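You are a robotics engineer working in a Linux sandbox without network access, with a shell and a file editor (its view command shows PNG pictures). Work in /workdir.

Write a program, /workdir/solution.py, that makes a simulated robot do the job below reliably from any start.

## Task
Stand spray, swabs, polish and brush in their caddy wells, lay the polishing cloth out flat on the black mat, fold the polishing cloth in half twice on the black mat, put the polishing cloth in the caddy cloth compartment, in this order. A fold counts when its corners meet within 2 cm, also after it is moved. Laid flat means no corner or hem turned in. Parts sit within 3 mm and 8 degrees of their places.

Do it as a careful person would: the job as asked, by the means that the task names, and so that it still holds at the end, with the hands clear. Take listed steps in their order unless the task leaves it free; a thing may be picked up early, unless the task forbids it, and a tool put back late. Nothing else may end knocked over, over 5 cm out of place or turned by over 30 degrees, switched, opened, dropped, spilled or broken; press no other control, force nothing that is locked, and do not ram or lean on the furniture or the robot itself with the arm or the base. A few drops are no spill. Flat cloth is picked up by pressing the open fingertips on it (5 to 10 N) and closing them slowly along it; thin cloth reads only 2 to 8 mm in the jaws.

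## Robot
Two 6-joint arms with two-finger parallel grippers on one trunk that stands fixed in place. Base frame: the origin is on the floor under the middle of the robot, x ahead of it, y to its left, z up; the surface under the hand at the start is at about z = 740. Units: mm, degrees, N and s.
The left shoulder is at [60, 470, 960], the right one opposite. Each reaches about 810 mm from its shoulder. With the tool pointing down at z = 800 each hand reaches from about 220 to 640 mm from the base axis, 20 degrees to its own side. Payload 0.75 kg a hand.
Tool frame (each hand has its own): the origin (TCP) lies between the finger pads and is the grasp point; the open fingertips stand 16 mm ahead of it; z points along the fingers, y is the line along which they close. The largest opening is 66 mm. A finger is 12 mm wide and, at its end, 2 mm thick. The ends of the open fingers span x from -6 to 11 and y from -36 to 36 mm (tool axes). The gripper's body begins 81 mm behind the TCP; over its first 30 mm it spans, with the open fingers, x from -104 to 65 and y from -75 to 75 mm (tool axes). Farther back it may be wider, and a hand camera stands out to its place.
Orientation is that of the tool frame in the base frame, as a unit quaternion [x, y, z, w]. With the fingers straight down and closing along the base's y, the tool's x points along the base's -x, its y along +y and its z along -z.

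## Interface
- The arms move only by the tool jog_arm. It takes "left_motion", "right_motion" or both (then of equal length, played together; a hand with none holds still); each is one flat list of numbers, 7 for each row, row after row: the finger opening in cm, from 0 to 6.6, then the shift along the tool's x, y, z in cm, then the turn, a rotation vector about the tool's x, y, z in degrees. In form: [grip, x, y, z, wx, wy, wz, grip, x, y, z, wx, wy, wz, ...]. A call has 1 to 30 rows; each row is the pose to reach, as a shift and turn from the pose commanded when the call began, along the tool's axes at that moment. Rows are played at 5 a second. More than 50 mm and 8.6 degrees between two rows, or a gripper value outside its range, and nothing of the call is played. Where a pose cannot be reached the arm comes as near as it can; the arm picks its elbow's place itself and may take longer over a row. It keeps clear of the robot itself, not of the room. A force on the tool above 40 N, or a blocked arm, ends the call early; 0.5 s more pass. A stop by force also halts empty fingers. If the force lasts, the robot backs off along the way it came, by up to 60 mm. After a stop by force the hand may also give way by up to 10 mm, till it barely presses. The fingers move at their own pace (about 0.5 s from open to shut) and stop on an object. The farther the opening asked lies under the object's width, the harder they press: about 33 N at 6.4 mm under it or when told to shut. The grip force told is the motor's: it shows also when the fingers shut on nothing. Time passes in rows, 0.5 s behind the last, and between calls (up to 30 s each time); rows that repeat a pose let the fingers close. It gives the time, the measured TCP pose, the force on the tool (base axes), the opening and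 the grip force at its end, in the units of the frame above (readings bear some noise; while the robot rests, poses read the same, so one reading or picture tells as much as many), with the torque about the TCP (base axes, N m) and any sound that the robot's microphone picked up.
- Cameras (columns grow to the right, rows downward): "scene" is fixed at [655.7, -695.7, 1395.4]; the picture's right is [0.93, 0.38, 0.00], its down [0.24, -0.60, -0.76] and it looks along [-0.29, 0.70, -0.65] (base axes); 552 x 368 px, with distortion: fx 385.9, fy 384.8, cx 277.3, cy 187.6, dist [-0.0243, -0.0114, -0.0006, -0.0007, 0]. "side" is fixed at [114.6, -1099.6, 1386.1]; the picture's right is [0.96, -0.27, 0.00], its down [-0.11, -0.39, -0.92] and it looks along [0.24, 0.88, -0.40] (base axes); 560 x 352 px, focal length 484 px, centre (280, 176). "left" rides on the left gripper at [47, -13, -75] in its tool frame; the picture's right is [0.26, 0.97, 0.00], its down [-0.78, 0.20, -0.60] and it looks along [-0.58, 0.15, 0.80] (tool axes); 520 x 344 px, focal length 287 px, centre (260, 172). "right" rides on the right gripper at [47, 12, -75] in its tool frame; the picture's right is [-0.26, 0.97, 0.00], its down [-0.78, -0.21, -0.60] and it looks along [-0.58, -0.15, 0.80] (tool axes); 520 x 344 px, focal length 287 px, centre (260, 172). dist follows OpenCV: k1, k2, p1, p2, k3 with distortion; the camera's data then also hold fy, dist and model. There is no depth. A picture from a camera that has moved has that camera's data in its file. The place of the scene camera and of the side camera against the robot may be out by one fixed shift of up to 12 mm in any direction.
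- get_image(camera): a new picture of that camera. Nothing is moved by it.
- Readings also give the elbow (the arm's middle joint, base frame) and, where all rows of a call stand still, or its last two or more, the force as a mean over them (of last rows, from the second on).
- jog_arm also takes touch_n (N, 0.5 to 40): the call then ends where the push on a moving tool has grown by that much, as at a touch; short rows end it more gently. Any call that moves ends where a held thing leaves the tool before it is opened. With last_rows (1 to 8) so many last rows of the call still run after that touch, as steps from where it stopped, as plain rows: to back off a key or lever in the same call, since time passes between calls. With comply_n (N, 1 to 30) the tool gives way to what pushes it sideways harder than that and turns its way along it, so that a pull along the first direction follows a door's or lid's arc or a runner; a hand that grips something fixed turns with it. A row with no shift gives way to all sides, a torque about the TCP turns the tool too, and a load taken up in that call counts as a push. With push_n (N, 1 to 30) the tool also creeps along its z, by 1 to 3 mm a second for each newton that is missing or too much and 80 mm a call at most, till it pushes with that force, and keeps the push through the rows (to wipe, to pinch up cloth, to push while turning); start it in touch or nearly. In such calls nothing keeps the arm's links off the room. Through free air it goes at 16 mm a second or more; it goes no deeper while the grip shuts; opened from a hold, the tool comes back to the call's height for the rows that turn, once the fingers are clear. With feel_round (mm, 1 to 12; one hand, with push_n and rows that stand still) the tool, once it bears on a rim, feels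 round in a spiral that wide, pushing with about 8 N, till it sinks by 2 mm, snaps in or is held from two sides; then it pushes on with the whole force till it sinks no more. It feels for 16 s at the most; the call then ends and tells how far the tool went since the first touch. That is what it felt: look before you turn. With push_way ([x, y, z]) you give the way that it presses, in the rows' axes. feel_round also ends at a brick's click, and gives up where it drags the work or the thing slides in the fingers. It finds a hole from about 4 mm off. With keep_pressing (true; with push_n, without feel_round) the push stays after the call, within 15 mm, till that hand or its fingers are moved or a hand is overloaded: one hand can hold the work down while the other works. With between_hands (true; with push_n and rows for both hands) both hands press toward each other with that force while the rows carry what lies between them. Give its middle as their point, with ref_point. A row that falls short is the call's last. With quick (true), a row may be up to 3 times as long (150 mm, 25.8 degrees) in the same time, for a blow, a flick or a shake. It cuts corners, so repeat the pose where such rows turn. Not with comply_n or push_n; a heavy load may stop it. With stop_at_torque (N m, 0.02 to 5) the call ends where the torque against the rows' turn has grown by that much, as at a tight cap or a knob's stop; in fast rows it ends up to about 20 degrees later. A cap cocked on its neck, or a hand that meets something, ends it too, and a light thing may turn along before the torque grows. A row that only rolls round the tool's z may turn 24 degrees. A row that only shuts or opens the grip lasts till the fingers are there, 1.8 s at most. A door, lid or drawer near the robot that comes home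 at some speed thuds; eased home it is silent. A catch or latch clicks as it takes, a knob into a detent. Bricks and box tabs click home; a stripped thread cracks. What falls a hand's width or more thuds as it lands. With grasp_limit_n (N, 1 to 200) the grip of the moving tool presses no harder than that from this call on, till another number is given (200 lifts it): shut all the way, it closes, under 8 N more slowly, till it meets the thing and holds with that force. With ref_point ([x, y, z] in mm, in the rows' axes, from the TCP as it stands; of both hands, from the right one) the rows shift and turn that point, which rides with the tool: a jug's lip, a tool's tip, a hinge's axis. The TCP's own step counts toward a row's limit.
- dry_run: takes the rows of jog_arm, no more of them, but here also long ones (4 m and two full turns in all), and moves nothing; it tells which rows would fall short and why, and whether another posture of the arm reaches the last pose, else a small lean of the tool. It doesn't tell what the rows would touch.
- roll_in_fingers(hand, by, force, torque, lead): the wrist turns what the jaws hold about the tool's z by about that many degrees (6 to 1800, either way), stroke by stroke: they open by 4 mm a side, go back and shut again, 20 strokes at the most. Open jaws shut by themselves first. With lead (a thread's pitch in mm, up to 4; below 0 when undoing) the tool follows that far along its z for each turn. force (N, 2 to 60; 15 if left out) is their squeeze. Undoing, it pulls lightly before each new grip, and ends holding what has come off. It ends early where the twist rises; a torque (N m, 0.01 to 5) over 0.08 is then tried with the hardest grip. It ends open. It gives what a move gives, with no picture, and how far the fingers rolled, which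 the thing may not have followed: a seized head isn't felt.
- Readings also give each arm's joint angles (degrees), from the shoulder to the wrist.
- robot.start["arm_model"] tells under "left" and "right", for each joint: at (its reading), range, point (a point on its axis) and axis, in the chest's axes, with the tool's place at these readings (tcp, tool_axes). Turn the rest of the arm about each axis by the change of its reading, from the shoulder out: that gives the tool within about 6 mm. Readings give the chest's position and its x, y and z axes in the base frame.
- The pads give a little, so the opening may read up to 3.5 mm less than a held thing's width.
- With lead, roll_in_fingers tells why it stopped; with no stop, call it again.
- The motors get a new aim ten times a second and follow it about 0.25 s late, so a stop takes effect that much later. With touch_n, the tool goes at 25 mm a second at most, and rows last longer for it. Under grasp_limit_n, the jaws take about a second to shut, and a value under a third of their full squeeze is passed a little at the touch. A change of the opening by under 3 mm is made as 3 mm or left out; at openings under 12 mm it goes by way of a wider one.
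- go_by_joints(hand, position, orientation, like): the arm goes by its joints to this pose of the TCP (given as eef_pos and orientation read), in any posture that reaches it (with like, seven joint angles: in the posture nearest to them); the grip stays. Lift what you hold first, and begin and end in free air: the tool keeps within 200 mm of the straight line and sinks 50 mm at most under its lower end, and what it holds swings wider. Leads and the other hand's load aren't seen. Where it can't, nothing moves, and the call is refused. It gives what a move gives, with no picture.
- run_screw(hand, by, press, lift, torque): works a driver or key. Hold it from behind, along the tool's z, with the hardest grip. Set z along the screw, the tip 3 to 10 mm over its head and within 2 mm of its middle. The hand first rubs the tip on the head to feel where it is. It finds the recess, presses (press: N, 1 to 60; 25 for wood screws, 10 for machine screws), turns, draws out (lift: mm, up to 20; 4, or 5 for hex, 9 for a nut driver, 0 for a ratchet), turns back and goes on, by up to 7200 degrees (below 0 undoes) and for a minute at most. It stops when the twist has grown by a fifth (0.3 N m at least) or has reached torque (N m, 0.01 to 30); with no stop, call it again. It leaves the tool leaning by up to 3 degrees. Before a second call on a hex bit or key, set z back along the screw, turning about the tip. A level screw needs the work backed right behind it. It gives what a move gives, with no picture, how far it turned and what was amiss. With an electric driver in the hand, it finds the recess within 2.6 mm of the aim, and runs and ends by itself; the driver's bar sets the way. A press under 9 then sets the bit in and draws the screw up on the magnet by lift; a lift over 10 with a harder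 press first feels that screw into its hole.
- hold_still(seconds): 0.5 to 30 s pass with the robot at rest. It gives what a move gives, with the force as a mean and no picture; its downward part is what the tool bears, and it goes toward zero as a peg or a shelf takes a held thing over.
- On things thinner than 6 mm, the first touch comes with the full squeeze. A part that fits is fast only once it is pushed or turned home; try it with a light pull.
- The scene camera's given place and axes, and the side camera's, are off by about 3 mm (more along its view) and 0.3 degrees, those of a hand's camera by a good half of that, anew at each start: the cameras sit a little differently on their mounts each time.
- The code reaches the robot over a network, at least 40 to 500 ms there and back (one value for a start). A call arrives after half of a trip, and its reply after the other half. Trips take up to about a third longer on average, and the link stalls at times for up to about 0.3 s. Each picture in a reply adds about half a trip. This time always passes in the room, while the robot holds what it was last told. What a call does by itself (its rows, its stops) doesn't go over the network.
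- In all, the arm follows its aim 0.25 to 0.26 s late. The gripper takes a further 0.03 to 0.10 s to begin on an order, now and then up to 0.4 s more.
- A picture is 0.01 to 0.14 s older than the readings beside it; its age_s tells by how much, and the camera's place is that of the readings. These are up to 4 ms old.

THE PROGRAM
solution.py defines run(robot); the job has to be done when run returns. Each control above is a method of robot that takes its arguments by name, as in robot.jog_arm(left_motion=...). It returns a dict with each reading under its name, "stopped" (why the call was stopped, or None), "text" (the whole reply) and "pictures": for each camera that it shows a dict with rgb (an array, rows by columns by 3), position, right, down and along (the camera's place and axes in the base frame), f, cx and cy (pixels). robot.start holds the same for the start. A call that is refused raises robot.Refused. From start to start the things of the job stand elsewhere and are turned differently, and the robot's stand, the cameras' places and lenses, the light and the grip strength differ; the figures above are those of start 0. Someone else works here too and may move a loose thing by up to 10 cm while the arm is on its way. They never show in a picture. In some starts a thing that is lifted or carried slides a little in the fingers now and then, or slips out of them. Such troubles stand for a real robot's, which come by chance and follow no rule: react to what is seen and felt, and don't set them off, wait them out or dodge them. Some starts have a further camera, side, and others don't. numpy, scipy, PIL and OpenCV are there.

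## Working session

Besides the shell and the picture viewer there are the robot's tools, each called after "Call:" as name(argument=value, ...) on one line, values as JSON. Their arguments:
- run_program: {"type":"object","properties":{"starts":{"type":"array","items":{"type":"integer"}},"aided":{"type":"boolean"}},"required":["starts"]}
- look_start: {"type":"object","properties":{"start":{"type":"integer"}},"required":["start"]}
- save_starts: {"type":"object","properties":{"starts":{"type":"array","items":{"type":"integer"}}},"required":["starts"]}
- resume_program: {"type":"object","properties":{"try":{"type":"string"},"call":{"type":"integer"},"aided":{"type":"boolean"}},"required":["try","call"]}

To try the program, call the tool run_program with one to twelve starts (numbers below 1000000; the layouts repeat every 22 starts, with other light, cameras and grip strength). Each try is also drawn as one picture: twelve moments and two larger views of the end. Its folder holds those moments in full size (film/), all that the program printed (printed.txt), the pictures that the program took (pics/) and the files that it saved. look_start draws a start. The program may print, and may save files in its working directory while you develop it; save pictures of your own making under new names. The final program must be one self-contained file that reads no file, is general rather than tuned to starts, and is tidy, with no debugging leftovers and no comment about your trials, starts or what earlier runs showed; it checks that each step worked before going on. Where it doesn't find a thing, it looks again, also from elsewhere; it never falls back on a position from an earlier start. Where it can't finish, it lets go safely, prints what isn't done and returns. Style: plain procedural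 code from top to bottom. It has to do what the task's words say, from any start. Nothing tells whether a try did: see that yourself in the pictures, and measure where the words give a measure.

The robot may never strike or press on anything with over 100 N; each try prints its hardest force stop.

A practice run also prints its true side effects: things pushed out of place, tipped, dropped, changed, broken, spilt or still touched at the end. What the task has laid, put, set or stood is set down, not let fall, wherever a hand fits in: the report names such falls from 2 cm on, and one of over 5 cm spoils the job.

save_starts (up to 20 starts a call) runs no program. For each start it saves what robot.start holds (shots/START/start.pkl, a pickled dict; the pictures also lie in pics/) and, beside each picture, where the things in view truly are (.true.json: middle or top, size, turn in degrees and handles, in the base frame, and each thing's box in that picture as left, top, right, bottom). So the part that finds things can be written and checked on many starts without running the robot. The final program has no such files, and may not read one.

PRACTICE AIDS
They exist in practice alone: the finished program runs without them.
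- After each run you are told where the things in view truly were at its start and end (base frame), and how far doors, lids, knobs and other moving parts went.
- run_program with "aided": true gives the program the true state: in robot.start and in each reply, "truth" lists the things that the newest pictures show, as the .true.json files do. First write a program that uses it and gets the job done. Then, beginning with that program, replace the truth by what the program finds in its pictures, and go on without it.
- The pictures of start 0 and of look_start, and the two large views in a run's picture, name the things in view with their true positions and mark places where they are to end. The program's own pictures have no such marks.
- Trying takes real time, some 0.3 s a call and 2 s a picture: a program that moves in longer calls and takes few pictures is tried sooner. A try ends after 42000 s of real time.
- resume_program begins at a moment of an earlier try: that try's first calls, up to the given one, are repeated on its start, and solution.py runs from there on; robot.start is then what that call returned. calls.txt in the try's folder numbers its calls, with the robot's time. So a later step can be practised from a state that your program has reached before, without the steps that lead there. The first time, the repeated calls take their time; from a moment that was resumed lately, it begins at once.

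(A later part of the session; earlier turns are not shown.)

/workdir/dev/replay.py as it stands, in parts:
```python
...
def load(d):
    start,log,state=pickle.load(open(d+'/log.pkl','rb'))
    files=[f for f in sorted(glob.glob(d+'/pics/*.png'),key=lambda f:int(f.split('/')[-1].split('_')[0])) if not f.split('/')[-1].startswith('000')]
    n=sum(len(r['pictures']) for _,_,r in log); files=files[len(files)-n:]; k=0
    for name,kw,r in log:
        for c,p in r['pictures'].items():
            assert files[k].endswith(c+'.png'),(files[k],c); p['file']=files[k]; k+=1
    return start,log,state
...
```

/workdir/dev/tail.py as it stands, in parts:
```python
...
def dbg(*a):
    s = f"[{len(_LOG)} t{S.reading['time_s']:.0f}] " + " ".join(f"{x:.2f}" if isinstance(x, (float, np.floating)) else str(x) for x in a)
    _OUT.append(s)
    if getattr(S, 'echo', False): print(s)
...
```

View /workdir/view/a.png

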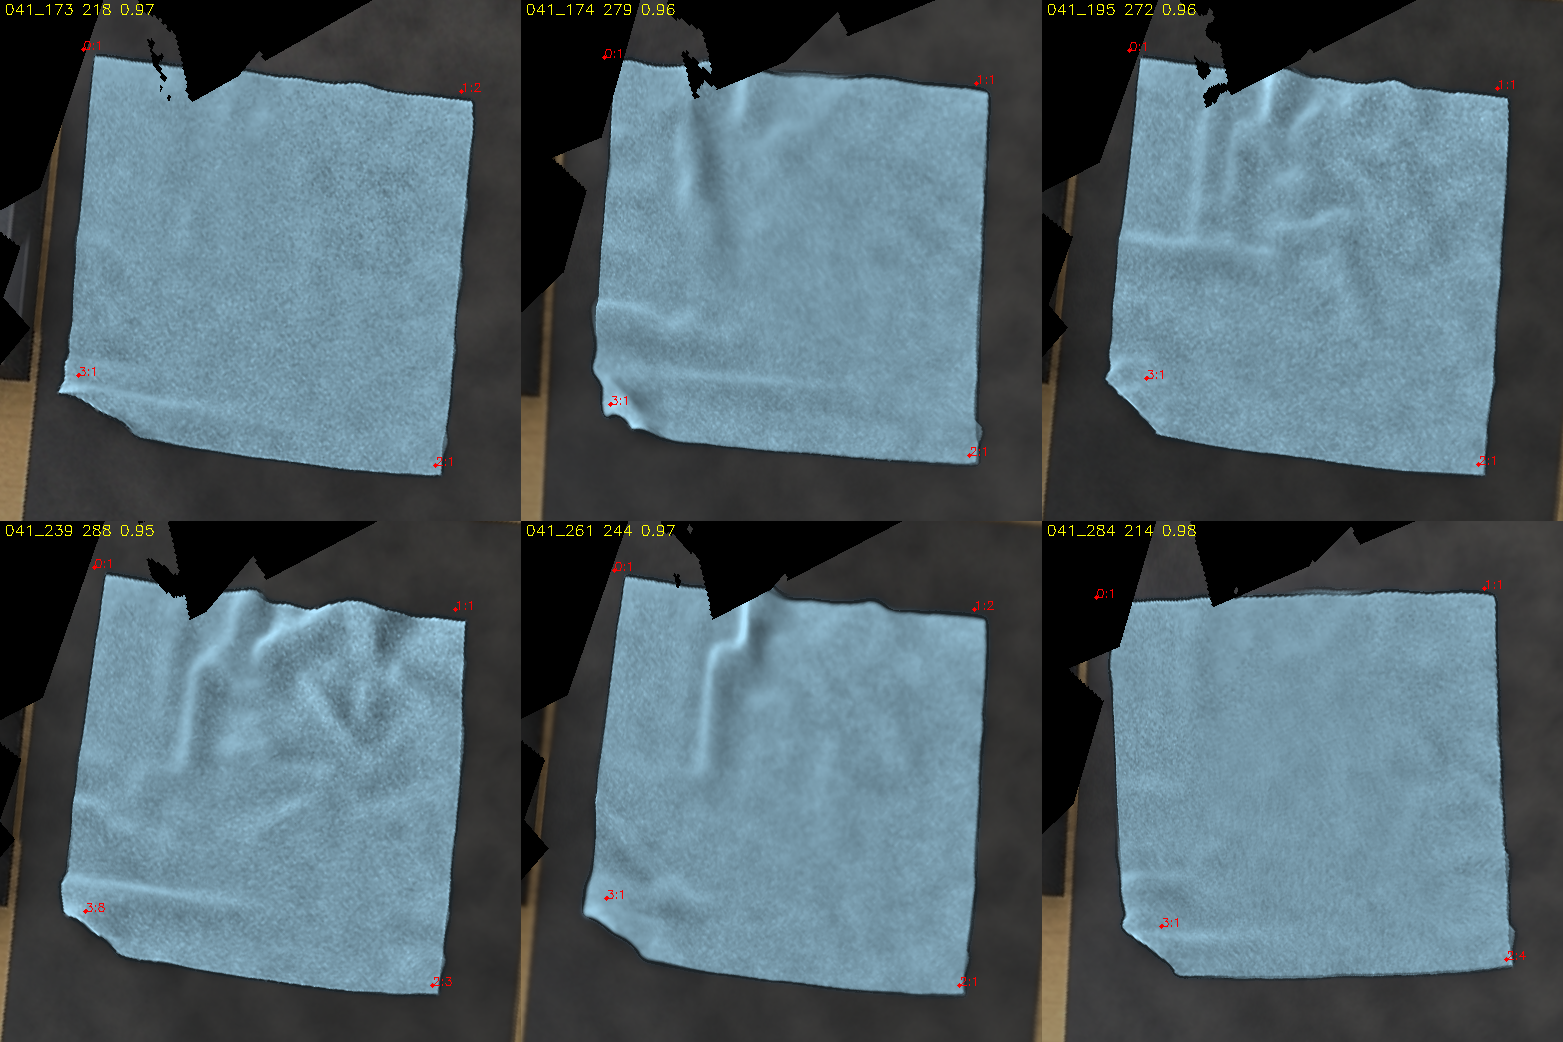

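```bash
cd /workdir
cat > dev/f1.py <<'E'
import sys,re,glob
for d in sorted(sys.argv[1:],key=lambda d:(d.split('_')[0],int(d.split('start')[-1].strip('/')))):
    try: L=open(d+'/dbg.txt').read().split('\n')
    except: continue
    prev=None; mid=[]
    for l in L:
        l=re.sub(r'np\.float64\(([-\d.]+)\)',r'\1',l)
        if '] SEE ' in l:
            w=l[l.index('SEE')+4:l.index('|')].split()
            if w[0]=='fold1':
                D=[x for x in w if x[0]=='D'][0]; p=[list(map(int,q.split(','))) for q in re.findall(r'\(([-\d,]+)\)',w[-1])]
                if not p: break
                pD=[x for x in prev if x[0]=='D'][0]
                ln=[m[m.index('line')+5:m.index('line')+7] for m in mid if '] line' in m]; sh=[m[m.index('shut')+5:].replace(' ','') for m in mid if '] shut' in m]
                bad='***' if max(map(int,D[1:].split(',')[:2]))>14 else ''
                print(d[5:8],d.split('start')[1].rjust(3),prev[0][:4],prev[1],prev[3],pD,'c',*ln,*sh,'L%d,%d R%d,%d'%(p[0][0]-p[3][0],p[0][1]-p[3][1],p[1][0]-p[2][0],p[1][1]-p[2][1]),w[2],w[4],bad); break
            prev=w; mid=[]
        else: mid.append(l)
E
python3 dev/f1.py runs/03[5-9]_* runs/04[0-2]_* | cut -c1-150
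```

```text
035  27 iron s1.01 S295,295,297,299 D295,294,296,299,420,416 c -1 [1.5,1.8] L3,1 R3,2 152x303 d2,5,3,1 
035  36 iron s0.97 S292,297,295,290 D293,284,294,291,402,421 c -1 [2.2,1.6] L5,0 R5,2 149x300 d2,4,11,2 
035  41 iron s0.98 S288,294,291,297 D287,287,294,293,415,406 c 1. [4.4,1.9] L0,3 R-9,-1 147x306 d5,4,3,3 
035  42 iron s0.99 S290,296,291,294 D290,292,297,294,408,420 c 1. [2.4,2.0] L-1,-11 R-21,-10 151x312 d1,13,2,4 ***
035  43 iron s1.00 S293,297,296,294 D294,291,296,294,409,422 c -1 [1.9,1.5] L5,-5 R3,-3 152x305 d1,5,4,3 
035  44 iron s1.00 S293,294,295,293 D294,290,295,293,409,420 c -1 [2.2,2.2] L2,-3 R4,-1 154x304 d2,3,5,3 
035  46 iron s0.96 S290,295,291,289 D290,287,294,291,401,421 c -1 [2.4,2.4] L5,-7 R1,-6 151x307 d1,7,7,1 
035  48 iron s1.01 S297,296,296,298 D295,295,297,298,420,418 c -1 [1.6,2.1] L2,0 R4,2 153x306 d2,3,3,1 
035  52 iron s0.99 S291,293,293,298 D292,290,297,298,415,418 c 1. [2.2,2.2] L2,-1 R2,-1 150x304 d2,3,6,2 
035  53 iron s0.99 S296,297,295,295 D294,290,296,294,408,422 c -1 [2.4,2.0] L7,-4 R7,-2 151x305 d1,5,7,2 
035  60 iron s0.99 S287,295,295,295 D295,288,297,294,408,422 c -1 [1.6,1.6] L2,-1 R6,1 149x303 d1,7,3,2 
036  66 iron s0.98 S287,295,293,293 D294,285,295,294,405,421 c -1 [2.6,2.6] L3,-3 R4,-2 152x304 d1,7,4,2 
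036  67 iron s0.98 S292,295,293,294 D292,289,296,292,406,421 c -1 [2.7,3.2] L5,-5 R3,-4 152x306 d2,8,6,1 
036  69 iron s1.00 S294,295,296,299 D296,294,296,299,418,420 c -1 [2.2,2.2] L1,-1 R3,0 151x304 d1,3,4,2 
036  72 iron s0.97 S291,295,290,292 D291,286,294,291,401,421 c -1 [2.2,1.8] L4,-4 R4,-4 153x305 d0,4,10,3 
036  73 iron s0.96 S290,293,289,291 D290,287,294,292,400,422 c -1 [2.3,1.7] L10,-5 R4,-3 153x305 d1,7,10,0 
036  76 iron s0.97 S288,294,293,290 D291,290,295,292,405,422 c -1 [2.2,2.2] L4,-3 R8,-1 151x303 d1,5,9,2 
036  79 iron s0.98 S290,296,294,292 D292,288,295,293,405,421 c -1 [2.4,1.3] L2,-1 R9,1 154x303 d1,9,4,2 
036  81 iron s0.98 S291,294,295,293 D294,287,296,294,406,421 c -1 [2.0,2.0] L5,-4 R5,-3 151x306 d1,4,7,2 
036  83 iron s0.97 S289,295,294,290 D293,288,294,292,405,420 c -1 [2.5,2.0] L1,1 R13,3 153x302 d1,9,3,1 
036  84 iron s0.98 S288,296,294,291 D293,287,296,294,405,422 c -1 [2.4,2.2] L4,-3 R6,-3 153x304 d1,5,8,2 
036  85 draw s0.98 S288,287,291,296 D284,290,295,280,410,401 c -1 [2.0,2.4] L4,5 R-6,3 149x305 d2,8,8,6 ***
036  86 draw s0.99 S290,290,286,297 D270,291,297,281,417,386 c -1 [2.1,1.9] L-7,25 R-7,13 152x313 d3,6,20,2 ***
037 319 iron s0.97 S293,296,293,290 D291,290,293,291,403,421 c -1 [2.0,1.7] L2,-4 R6,2 153x302 d1,6,4,2 
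037 341 iron s0.97 S292,293,290,291 D293,290,295,292,405,422 c -1 [2.6,2.3] L3,-4 R4,-3 153x305 d1,7,7,2 
037 363 iron s0.98 S293,297,293,291 D293,288,295,292,406,421 c -1 [2.6,2.1] L5,-5 R3,-4 151x306 d3,8,8,1 
037 385 iron s0.99 S290,295,295,293 D294,290,294,292,407,420 c -1 [2.4,2.2] L3,-2 R5,0 152x304 d1,7,5,2 
037 407 iron s0.98 S293,296,293,291 D293,289,295,293,406,422 c -1 [2.2,2.8] L5,-3 R7,-2 151x304 d2,6,5,2 
037 429 iron s0.99 S294,296,297,293 D294,290,295,294,410,421 c -1 [2.7,2.7] L2,-3 R3,-1 153x304 d2,7,5,2 
037 451 iron s1.01 S299,298,297,297 D296,294,296,298,420,417 c -1 [2.0,2.4] L1,1 R2,3 154x305 d1,4,4,3 
037 473 iron s0.98 S292,295,296,293 D295,290,296,293,409,422 c -1 [2.1,1.7] L3,-13 R-23,-11 153x312 d1,14,5,3 ***
037 495 iron s0.96 S291,293,293,291 D291,288,295,289,402,421 c -1 [2.2,2.0] L4,-4 R3,-4 154x305 d1,9,6,3 
037 517 iron s0.98 S292,295,293,292 D294,288,295,293,406,422 c -1 [2.7,2.5] L2,-4 R4,-2 152x304 d1,7,5,2 
037 539 iron s0.98 S290,294,297,292 D296,289,293,293,407,421 c -1 [1.8,1.8] L3,-2 R7,-1 153x303 d1,7,5,3 
037 561 iron s0.97 S291,295,294,291 D293,287,295,292,404,422 c -1 [2.3,1.7] L5,-5 R5,-3 152x306 d1,6,8,1 
038  88 iron s0.97 S283,292,294,292 D293,283,294,290,399,421 c -1 [2.0,1.7] L3,-4 R9,-2 153x304 d1,2,6,3 
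038  89 iron s0.98 S290,293,295,292 D295,291,295,292,409,421 c -1 [2.4,2.4] L2,-2 R4,1 153x302 d2,7,4,3 
038  90 iron s0.96 S287,294,291,291 D288,285,293,290,398,420 c -1 [4.8,2.0] L2,-5 R2,-2 153x305 d0,7,5,1 
038  91 iron s0.99 S290,295,294,294 D292,288,296,294,407,421 c -1 [1.6,1.7] L3,-2 R5,-2 151x304 d1,4,4,2 
038  95 iron s0.97 S291,294,291,291 D293,289,295,294,406,422 c -1 [2.3,2.1] L4,-4 R4,-2 152x305 d0,6,7,3 
038  97 iron s0.99 S296,297,292,295 D294,291,297,293,409,422 c -1 [2.4,2.1] L2,-1 R6,-1 152x303 d0,5,6,2 
038  99 iron s0.99 S293,295,296,293 D295,291,294,293,410,420 c -1 [2.5,2.5] L2,-4 R4,-2 153x304 d1,4,4,3 
038 101 iron s1.00 S291,296,295,298 D295,292,296,299,417,418 c -1 [2.2,1.9] L2,-1 R4,3 151x305 d1,4,4,2 
038 103 iron s0.98 S290,295,293,293 D293,288,296,293,405,421 c -1 [2.2,1.8] L4,-3 R5,-3 152x305 d1,6,3,1 
038 105 iron s0.98 S289,295,293,294 D292,288,295,293,406,420 c -1 [2.6,2.6] L7,-4 R4,-3 152x305 d2,8,7,2 
039 110 iron s0.99 S292,295,295,292 D293,290,295,293,407,421 c -1 [2.0,2.0] L3,-2 R2,2 150x303 d0,3,7,3 
039 111 iron s0.98 S290,295,295,291 D294,289,294,293,407,421 c -1 [2.3,2.3] L4,-3 R4,-3 152x304 d1,8,5,3 
039 114 iron s0.98 S287,295,295,291 D293,286,295,292,404,421 c -1 [1.7,2.0] L3,-3 R4,-1 154x305 d1,5,8,3 
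039 115 iron s1.00 S291,297,300,294 D295,289,296,295,410,421 c -1 [2.4,2.4] L5,-4 R5,-2 154x305 d4,3,3,4 
039 116 iron s0.98 S291,298,293,291 D294,288,296,291,405,422 c -1 [2.0,1.7] L4,-4 R4,-3 151x304 d1,3,7,2 
039 118 iron s0.98 S291,295,293,292 D293,290,296,292,408,420 c -1 [2.2,2.2] L3,-2 R3,-2 151x304 d2,5,6,0 
039 120 iron s1.01 S293,295,297,297 D296,292,296,297,416,420 c -1 [1.6,1.6] L2,2 R7,3 152x305 d3,5,4,2 
039 121 iron s0.97 S292,295,293,291 D292,287,295,292,403,422 c -1 [2.5,1.6] L1,-4 R6,-4 154x305 d2,5,6,2 
039 122 iron s0.99 S296,298,293,294 D293,289,297,294,409,421 c -1 [2.1,1.6] L4,-2 R4,-3 150x306 d1,4,5,2 
039 126 iron s0.98 S289,295,295,291 D294,289,297,292,407,421 c -1 [2.3,2.3] L4,-2 R5,-2 152x304 d1,9,4,2 
039 128 iron s0.96 S288,294,289,290 D290,288,294,290,400,421 c -1 [2.2,1.9] L2,1 R7,8 150x303 d2,11,8,1 
040 132 iron s0.98 S288,295,296,291 D293,287,294,290,402,421 c -1 [2.2,2.2] L6,-6 R4,-5 152x308 d1,4,7,1 
040 134 iron s0.96 S288,293,291,290 D291,286,293,290,400,421 c -1 [2.2,2.9] L0,1 R13,1 153x301 d1,9,6,1 
040 135 iron s1.00 S296,296,294,297 D295,295,296,297,422,414 c -1 [2.6,2.2] L3,2 R3,5 152x306 d2,5,4,2 
040 139 iron s0.99 S292,296,295,294 D295,289,297,294,410,421 c -1 [2.3,2.0] L4,-1 R4,-1 153x303 d2,4,5,3 
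040 141 iron s0.99 S297,298,293,293 D292,290,296,293,406,422 c -1 [2.5,2.4] L4,-3 R4,-3 153x305 d1,7,8,2 
040 143 iron s0.99 S295,296,294,293 D293,291,297,293,409,422 c -1 [2.4,2.5] L2,-3 R4,-5 152x305 d1,6,4,2 
040 145 iron s0.98 S293,293,294,295 D294,292,296,296,424,408 c -1 [2.6,2.6] L1,7 R3,9 153x309 d2,6,5,4 
040 146 iron s0.98 S295,298,295,292 D294,289,295,292,405,422 c -1 [2.6,2.6] L3,-5 R2,-4 153x306 d1,4,7,2 
040 147 iron s1.00 S293,297,296,294 D294,290,297,295,409,422 c -1 [2.6,2.3] L2,-3 R6,-2 153x306 d1,4,4,1 
040 149 iron s0.97 S291,296,293,290 D291,288,296,290,402,422 c -1 [2.1,1.9] L1,-2 R5,-4 154x304 d1,7,4,2 
040 151 iron s1.00 S290,292,290,293 D275,291,292,291,416,396 c -1 [2.7,2.3] L3,16 R-5,8 149x308 d3,6,14,2 ***
040 152 iron s0.98 S286,288,286,296 D271,287,296,286,420,385 c -1 [1.9,1.6] L-17,33 R-4,21 158x322 d1,7,32,5 ***
042 596 iron s0.98 S289,296,296,293 D294,290,296,293,408,422 c -1 [2.0,1.2] L4,0 R14,1 152x302 d2,8,3,1 
042 605 iron s0.97 S294,297,293,291 D292,290,295,292,405,422 c -1 [2.5,2.0] L1,-4 R3,-2 153x305 d2,6,5,2 
042 618 iron s0.97 S289,294,293,291 D290,288,294,292,403,420 c -1 [2.3,2.3] L2,-5 R2,-1 153x305 d0,8,5,1 
042 627 iron s0.96 S290,295,289,290 D289,287,294,291,399,422 c -1 [2.2,1.9] L4,-7 R6,-5 151x306 d3,8,6,2 
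042 640 iron s0.94 S287,295,287,289 D287,285,295,290,396,422 c -1 [2.3,1.7] L24,-12 R6,-14 157x312 d1,7,14,5 ***
042 662 iron s0.96 S288,294,290,291 D289,287,294,291,400,421 c -1 [1.9,2.2] L2,-6 R3,-4 154x306 d0,10,6,1 
042 671 draw s0.99 S291,288,292,295 D290,288,287,295,415,405 c -1 [1.7,1.7] L1,5 R7,10 153x305 d1,10,6,2 
042 684 iron s0.96 S287,293,289,290 D287,287,293,291,401,419 c -1 [2.5,2.2] L3,-4 R3,-2 154x305 d0,8,7,1 
042 693 iron s0.98 S291,295,294,292 D293,289,295,293,406,421 c -1 [2.4,1.8] L3,-3 R7,-2 152x303 d0,6,7,1 
042 706 iron s0.97 S291,296,293,292 D291,291,297,291,405,423 c -1 [2.5,2.3] L2,-4 R3,-4 153x307 d2,5,4,3 
042 715 iron s0.96 S291,296,291,290 D291,288,294,291,401,421 c -1 [2.2,1.9] L3,-5 R3,-5 152x306 d2,7,5,2 
```

```bash
cd /workdir; for r in 035_start27 035_start48 035_start52 036_start69 037_start451 038_start101 039_start120 040_start135 040_start145 042_start640; do echo -n "$r: "; grep -E "\] (SEE|ironed)" runs/$r/dbg.txt | awk '/SEE draw/{p=1} /SEE fold1/{exit} p' | sed -E 's/^\[[^]]*\] //; s/\|.*//; s/ (S|d|h|o|top)[0-9,.]+//g; s/D[0-9]+,[0-9]+,[0-9]+,[0-9]+,/D/; s/ [0-9]+x[0-9]+//; s/SEE //' | tr '\n' ';' | cut -c1-220; echo; done; cat dev/walks.py | head -30; python3 dev/walks.py runs/039_* runs/040_* | cut -c1-190 | head -40
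```

```text
035_start27: draw s0.99 D418,407 ;ironed 1 D416,424;iron s0.98 D407,422 ;ironed 0 D419,420;iron s1.01 D420,416 ;

035_start48: draw s0.98 D414,402 ;ironed 1 D416,425;iron s0.98 D406,422 ;ironed 0 D417,420;iron s1.01 D420,418 ;

035_start52: draw s0.99 D416,409 ;ironed 1 D412,428;iron s0.96 D400,421 ;ironed 0 D414,420;iron s0.99 D415,418 ;

036_start69: draw s0.99 D415,404 ;ironed 1 D414,427;iron s0.97 D404,422 ;ironed 0 D415,421;iron s1.00 D418,420 ;

037_start451: draw s0.99 D417,403 ;ironed 1 D416,421;iron s0.99 D409,421 ;ironed 0 D419,419;iron s1.01 D420,417 ;

038_start101: draw s0.99 D416,404 ;ironed 1 D417,425;iron s0.98 D406,421 ;ironed 0 D415,420;iron s1.00 D417,418 ;

039_start120: 
040_start135: draw s0.99 D414,404 ;ironed 1 True 0 D414,424;iron s0.99 D407,421 ;ironed 0 True 0 D424,419;iron s1.00 D422,414 ;

040_start145: draw s0.99 D414,404 ;ironed 1 True 0 D416,425;iron s0.98 D406,421 ;ironed 0 True 0 D426,415;iron s0.98 D424,408 ;

042_start640: draw s0.99 D417,407 ;ironed 1 True D412,431;iron s0.94 D396,422 ;

"""walks.py rundirs: one line per fold-2 attempt"""
import sys,re
for d in sorted(sys.argv[1:],key=lambda d:(d.split('_')[0],int(d.split('start')[-1].strip('/')))):
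    L=[re.sub(r'np\.float64\(([-\d.]+)\)',r'\1',l) for l in open(d+'/dbg.txt').read().split('\n')]
    v=[l[l.index('{'):].replace("'",'').replace(': ','=').replace(', ',',') for l in L if '] variant' in l]
    out=None
    for l in L:
        if '] ' not in l: continue
        w=l[l.index(']')+2:].strip()
        D=re.search(r'D(\d+),(\d+),(\d+),(\d+),(\d+),(\d+) top(\d+)',w)
        if w.startswith('SEE'):
            if out and ' tip' in out: print(out+' => '+w.split()[1]+' '+w.split()[3]+' '+(D[0]+w[D.end():w.index('|')] if D else ''))
            out=f"{d[5:8]}_{d.split('start')[-1]}@{l[1:l.index(' ')]} {v[0][1:-1] if v else ''} h{D[1]},{D[2]}" if D else None
        elif out and w.startswith('shut'): out+=' L'+w[5:9]
        elif out and (w.startswith('TRY tip') or w.startswith('lifted')) and D: out+=f' tip {D[3]}/{D[4]}'
        elif out and w.startswith('step') and D: out+=(' tip' if ' tip' not in out else '')+f" {float(re.search(r'[0-9]+[.][0-9]+',w)[0]):.1f}:{int(D[4])-int(D[3]):+d}"
        elif out and w.startswith('half') and D: out+=f' [{D[3]} t{D[7]}]'
        elif out and w.startswith('lay') and D: out+=f' t{D[7]}'
039_110@297 first=35.0,count=3,h=12,lift=8 h4,4 tip 284/289 3.2:+7 3.6:+8 5.3:+14 [232 t38] t40 => fold2 162x157 D17,11,12,5,21,10 top24 (-10,7,2)(-2,0,9)(7,-6,4)(5,-1,1) 
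039_111@301 first=60.0,count=3,h=12,lift=8 h5,5 tip 280/283 3.6:+12 6.5:+15 1.9:+14 => miss 160x291 D2,13,274,288,287,275 top26 
039_114@299 first=60.0,count=4,h=12,lift=8 h4,4 tip 274/277 4.3:+16 5.3:+16 3.3:+15 2.0:+13 => miss 158x294 D46,94,262,284,245,291 top31 
039_115@333 first=60.0,count=4,h=15,lift=12 h7,5 tip 277/278 3.4:+3 3.1:+5 3.7:+5 3.7:+6 [214 t48] t46 => fold2 160x155 D11,7,12,4,13,9 top13 (-7,3,1)(0,1,11)(3,-3,6)(4,-1,2) 
039_116@302 first=35.0,count=3,h=9,lift=5 h5,5 tip 289/292 3.2:+3 3.5:+7 4.0:+21 [224 t39] t49 => fold2 165x154 D20,17,7,1,21,17 top26 (-10,7,3)(-5,4,9)(8,-6,2)(7,-5,1) 
039_118@298 first=60.0,count=3,h=9,lift=5 h3,3 tip 276/278 4.4:+44 3.3:+60 3.0:+68 [177 t42] t46 => fold2 168x172 D49,28,70,4,48,25 top26 (-34,25,2)(15,-26,4)(10,2,4)(8,-2,3) 
039_120@377 first=35.0,count=4,h=9,lift=5 h4,8 tip 272/274 2.0:+4 3.1:+4 3.5:+3 0.0:+3 => miss 160x298 D3,7,289,294,294,289 top26 
039_121@246 first=60.0,count=4,h=9,lift=5 h4,7 tip 279/281 4.3:+3 4.3:+11 2.5:+2 1.9:+4 => miss 160x280 D41,95,246,255,220,270 top40 
039_122@299 first=35.0,count=3,h=15,lift=12 h4,11 tip 282/283 3.2:+5 3.2:+5 3.5:+8 [233 t43] t40 => fold2 161x158 D10,13,13,5,9,16 top19 (-5,0,1)(-3,5,14)(4,0,4)(4,-5,3) 
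039_126@301 first=60.0,count=3,h=15,lift=12 h5,5 tip 267/270 4.7:+7 3.1:+6 2.0:+7 => miss 154x273 D41,119,254,269,235,275 top40 
039_128@301 first=35.0,count=4,h=15,lift=12 h3,11 tip 285/290 3.7:+6 3.2:+3 3.4:+3 3.9:+4 [239 t39] t33 => fold2 158x160 D9,11,9,1,9,12 top20 (-4,0,1)(-2,7,7)(3,-3,5)(3,-4,4) 
040_132@299 redo=1,redo1=0,h=15 h8,7 L3.40 tip 288/289 3.4:+4 3.1:+5 3.6:+6 3.9:-5 [221 t43] t37 => fold2 159x160 D4,9,9,4,4,12 top18 (-1,-2,1)(-4,6,5)(3,0,3)(2,-4,2) 
040_132@641 redo=1,redo1=0,h=15 h4,3 L2.50 tip 284/282 3.1:-5 4.2:-12 4.5:-28 5.0:-37 [217 t45] t42 => fold2 162x157 D13,30,24,13,24,20 top25 (12,3,8)(0,-17,1)(-10,12,3)(-1,3,7) 
040_134@248 redo=1,redo1=0,h=17 h2,13 L3.40 tip 276/277 4.6:+0 3.4:+3 3.8:+2 3.8:+1 [214 t48] t50 => fold2 158x157 D14,14,15,8,22,8 top26 (-12,4,2)(3,6,4)(7,-8,2)(1,-2,2) 
040_135@621 redo=0,redo1=1,h=15 h5,16 L1.90 tip 288/292 3.3:+24 3.3:+28 7.0:+37 3.7:+46 [224 t41] t44 => fold2 174x162 D26,41,13,3,27,40 top28 (-8,7,1)(-19,15,2)(14,-11,3)(12,-11,1) 
040_139@344 redo=1,redo1=0,h=17 h3,5 L3.00 tip 284/285 3.3:+5 3.0:+8 3.0:+9 4.0:+8 [214 t47] t45 => fold2 160x155 D10,9,6,6,12,11 top16 (-6,1,3)(-2,3,8)(6,0,4)(3,-4,1) 
040_139@865 redo=1,redo1=0,h=17 h3,5 L4.60 tip 283/290 3.0:+14 3.0:+14 4.0:+12 5.0:+11 [216 t43] t44 => fold2 151x169 D13,15,43,33,34,46 top24 (11,15,10)(-22,-11,1)(-8,-12,1)(19,9,2) 
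040_141@298 redo=1,redo1=0,h=15 h5,8 L2.00 tip 287/294 3.1:+34 3.1:+33 3.4:+49 2.1:+48 3.5:+49 3.3:+43 4.5:+58 4.8:+58 [188 t43] t43 => fold2 167x164 D32,32,13,17,29,40 top31 (-15,1,1)(-15,1
040_143@613 redo=0,redo1=1,h=17 h31,5 L2.80 tip 291/280 9.4:-11 9.2:-13 9.1:-16 2.2:-22 6.0:-22 6.0:-24 4.6:-22 0.2:-23 => slip 156x275 D33,4,271,248,267,251 top36 
040_145@340 redo=1,redo1=0,h=15 h6,10 L3.50 tip 282/285 3.2:+5 3.8:+9 3.2:+0 4.2:+1 [220 t44] t40 => fold2 158x154 D7,7,7,4,8,9 top14 (-3,2,1)(-3,1,8)(4,-1,5)(2,-3,1) 
040_145@707 redo=1,redo1=0,h=15 h6,7 L3.20 tip 286/288 3.2:-3 3.8:-21 9.3:-21 6.7:-22 [234 t44] t43 => fold2 171x160 D14,35,29,6,13,40 top28 (3,7,4)(18,-19,1)(-10,4,1)(-11,9,4) 
040_146@298 redo=1,redo1=0,h=17 h6,8 L4.00 tip 283/287 3.3:+9 3.3:+10 3.6:+12 4.0:+8 [211 t46] t46 => fold2 161x153 D17,12,16,3,19,14 top20 (-11,3,2)(-1,0,14)(7,-2,4)(5,-1,1) 
040_146@754 redo=1,redo1=0,h=17 h8,2 L3.30 tip 285/278 3.6:-11 3.0:-17 6.3:-16 7.9:-20 [237 t46] t40 => fold2 162x165 D7,23,12,33,34,11 top18 (10,-7,1)(2,2,2)(-19,13,1)(7,-7,8) 
040_149@316 redo=1,redo1=0,h=17 h3,7 L3.80 tip 283/287 3.8:+7 3.6:+9 2.9:+7 4.0:+9 [232 t41] t35 => fold2 163x157 D13,13,10,4,10,18 top18 (-6,0,1)(-6,5,10)(4,-1,3)(7,-5,2) 
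040_149@650 redo=1,redo1=0,h=17 h5,3 L2.70 tip 287/283 3.8:-8 5.2:-14 5.7:-18 3.8:-12 [228 t45] t44 => fold2 173x173 D9,17,34,42,51,25 top18 (19,-14,1)(-7,9,1)(-23,15,1)(11,-9,3) 
```

```bash
cd /workdir; cat > dev/t_left.py <<'E'
import sys,re,pickle
for d in sorted(sys.argv[1:]):
    L=open(d+'/dbg.txt').read().split('\n'); log=None
    for i,l in enumerate(L):
        if 'TRY tip' in l or '] lifted' in l:
            log=log or pickle.load(open(d+'/log.pkl','rb'))[1]
            n=int(l[1:l.index(' ')]); res=next((x for x in L[i:] if '] SEE' in x),'')
            D=re.search(r'D([\d,]+)',res)
            print(d[5:],n,[log[k][2].get('left_grip_width') for k in (n-9,n-7,n-5,n-2,n+5,n+14)],res.split()[3] if res else '',D and D[1]); break
E
python3 dev/t_left.py runs/040_* runs/042_*; sed -n 1,30p dev/near.py | cut -c1-200 | head -14
```

```text
040_start132 319 [35.0, None, 3.4, 3.4, 3.4, 3.4] fold2 4,9,9,4,4,12
040_start134 268 [35.0, None, 3.1, 3.1, 3.1, 3.1] fold2 14,14,15,8,22,8
040_start135 641 [35.1, None, 1.9, 1.9, None, 1.9] fold2 26,41,13,3,27,40
040_start139 363 [35.0, None, 3.0, 3.0, 3.0, 3.0] fold2 10,9,6,6,12,11
040_start141 319 [35.1, 2.0, 1.9, 1.9, 1.9, 1.9] fold2 32,32,13,17,29,40
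040_start143 633 [34.6, None, 2.8, 2.8, None, 2.8] slip 33,4,271,248,267,251
040_start145 359 [34.6, None, 3.5, 3.5, None, 3.5] fold2 7,7,7,4,8,9
040_start146 317 [35.0, None, 4.0, 4.0, 4.0, 4.0] fold2 17,12,16,3,19,14
040_start149 336 [34.4, None, 3.8, 3.8, 3.8, 3.8] fold2 13,13,10,4,10,18
040_start151 921 [35.0, None, 3.4, 3.4, 3.4, 3.4]  None
042_start596 268 [None, None, 3.5, 3.5, 3.5, 3.5] fold2 4,12,8,13,17,8
042_start605 320 [None, 3.1, 3.1, 2.9, 2.9, 2.9] fold2 5,6,8,6,5,10
042_start618 321 [None, None, 2.7, 2.7, 2.7, 2.7] slip 11,19,255,282,272,266
042_start627 329 [35.0, 3.4, 3.4, 3.4, None, 3.2] fold2 16,7,13,3,14,10
042_start662 321 [None, None, 2.4, 2.4, None, 2.4] slip 11,5,237,248,238,247
042_start671 280 [35.0, 2.0, 2.0, 2.0, None, 2.0] slip 14,26,250,288,276,262
042_start684 321 [34.9, 2.9, 2.9, 2.9, 2.9, 2.9] slip 12,5,213,227,216,224
042_start693 322 [35.0, 3.6, 3.3, 3.3, None, 3.3] slip 3,6,231,238,235,234
042_start706 320 [34.9, 4.7, 4.1, 4.0, 4.0, 4.0] slip 11,4,218,227,217,228
042_start715 322 [35.1, 3.0, 3.0, 3.0, 3.0, 3.0] slip 2,5,220,221,222,219
"""near.py out cols crop scale cam rundir:marker ... : picture of that camera taken last before each marker line"""
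import sys,re,cv2,numpy as np
sys.path.insert(0,'/workdir/dev'); from replay import *
out,cols,crop,scale,cam=sys.argv[1:6]; x0,y0,x1,y1=map(int,crop.split(',')); tiles=[]
for a in sys.argv[6:]:
    d,marker=a.split(':'); _,log,_=load(d)
    for m in list(re.finditer(r"\[(\d+) t\d+\] (%s)(.*)"%marker,open(d+"/dbg.txt").read()))[:int(__import__("os").environ.get("N",99))]:
        f=[r['pictures'][cam]['file'] for _,_,r in log[:int(m[1])] if cam in r['pictures']][-1]
        im=cv2.imread(f).astype(np.float32)[y0:y1,x0:x1]; b,g,r=np.moveaxis(im,-1,0); k=((b-r)>25)&(b>90); L=cv2.GaussianBlur(im.mean(2),(0,0),0.8)
        if k.sum()>100: e=np.clip(175+(L-np.median(L[k]))*2.5,30,255); im=np.where(k[...,None],np.stack([e,e*0.9,e*0.7],-1),im)
        im=cv2.resize(im.astype(np.uint8),None,fx=float(scale),fy=float(scale),interpolation=cv2.INTER_CUBIC if float(scale)>1 else cv2.INTER_AREA)
        cv2.putText(im,d.split('start')[-1]+' '+(m[2]+m[3])[:24],(4,14),0,0.45,(0,255,255),1); tiles.append(im)
cols=int(cols); tiles+=[tiles[0]*0]*(-len(tiles)%cols)
cv2.imwrite(out,np.vstack([np.hstack(tiles[i:i+cols]) for i in range(0,len(tiles),cols)]))
```

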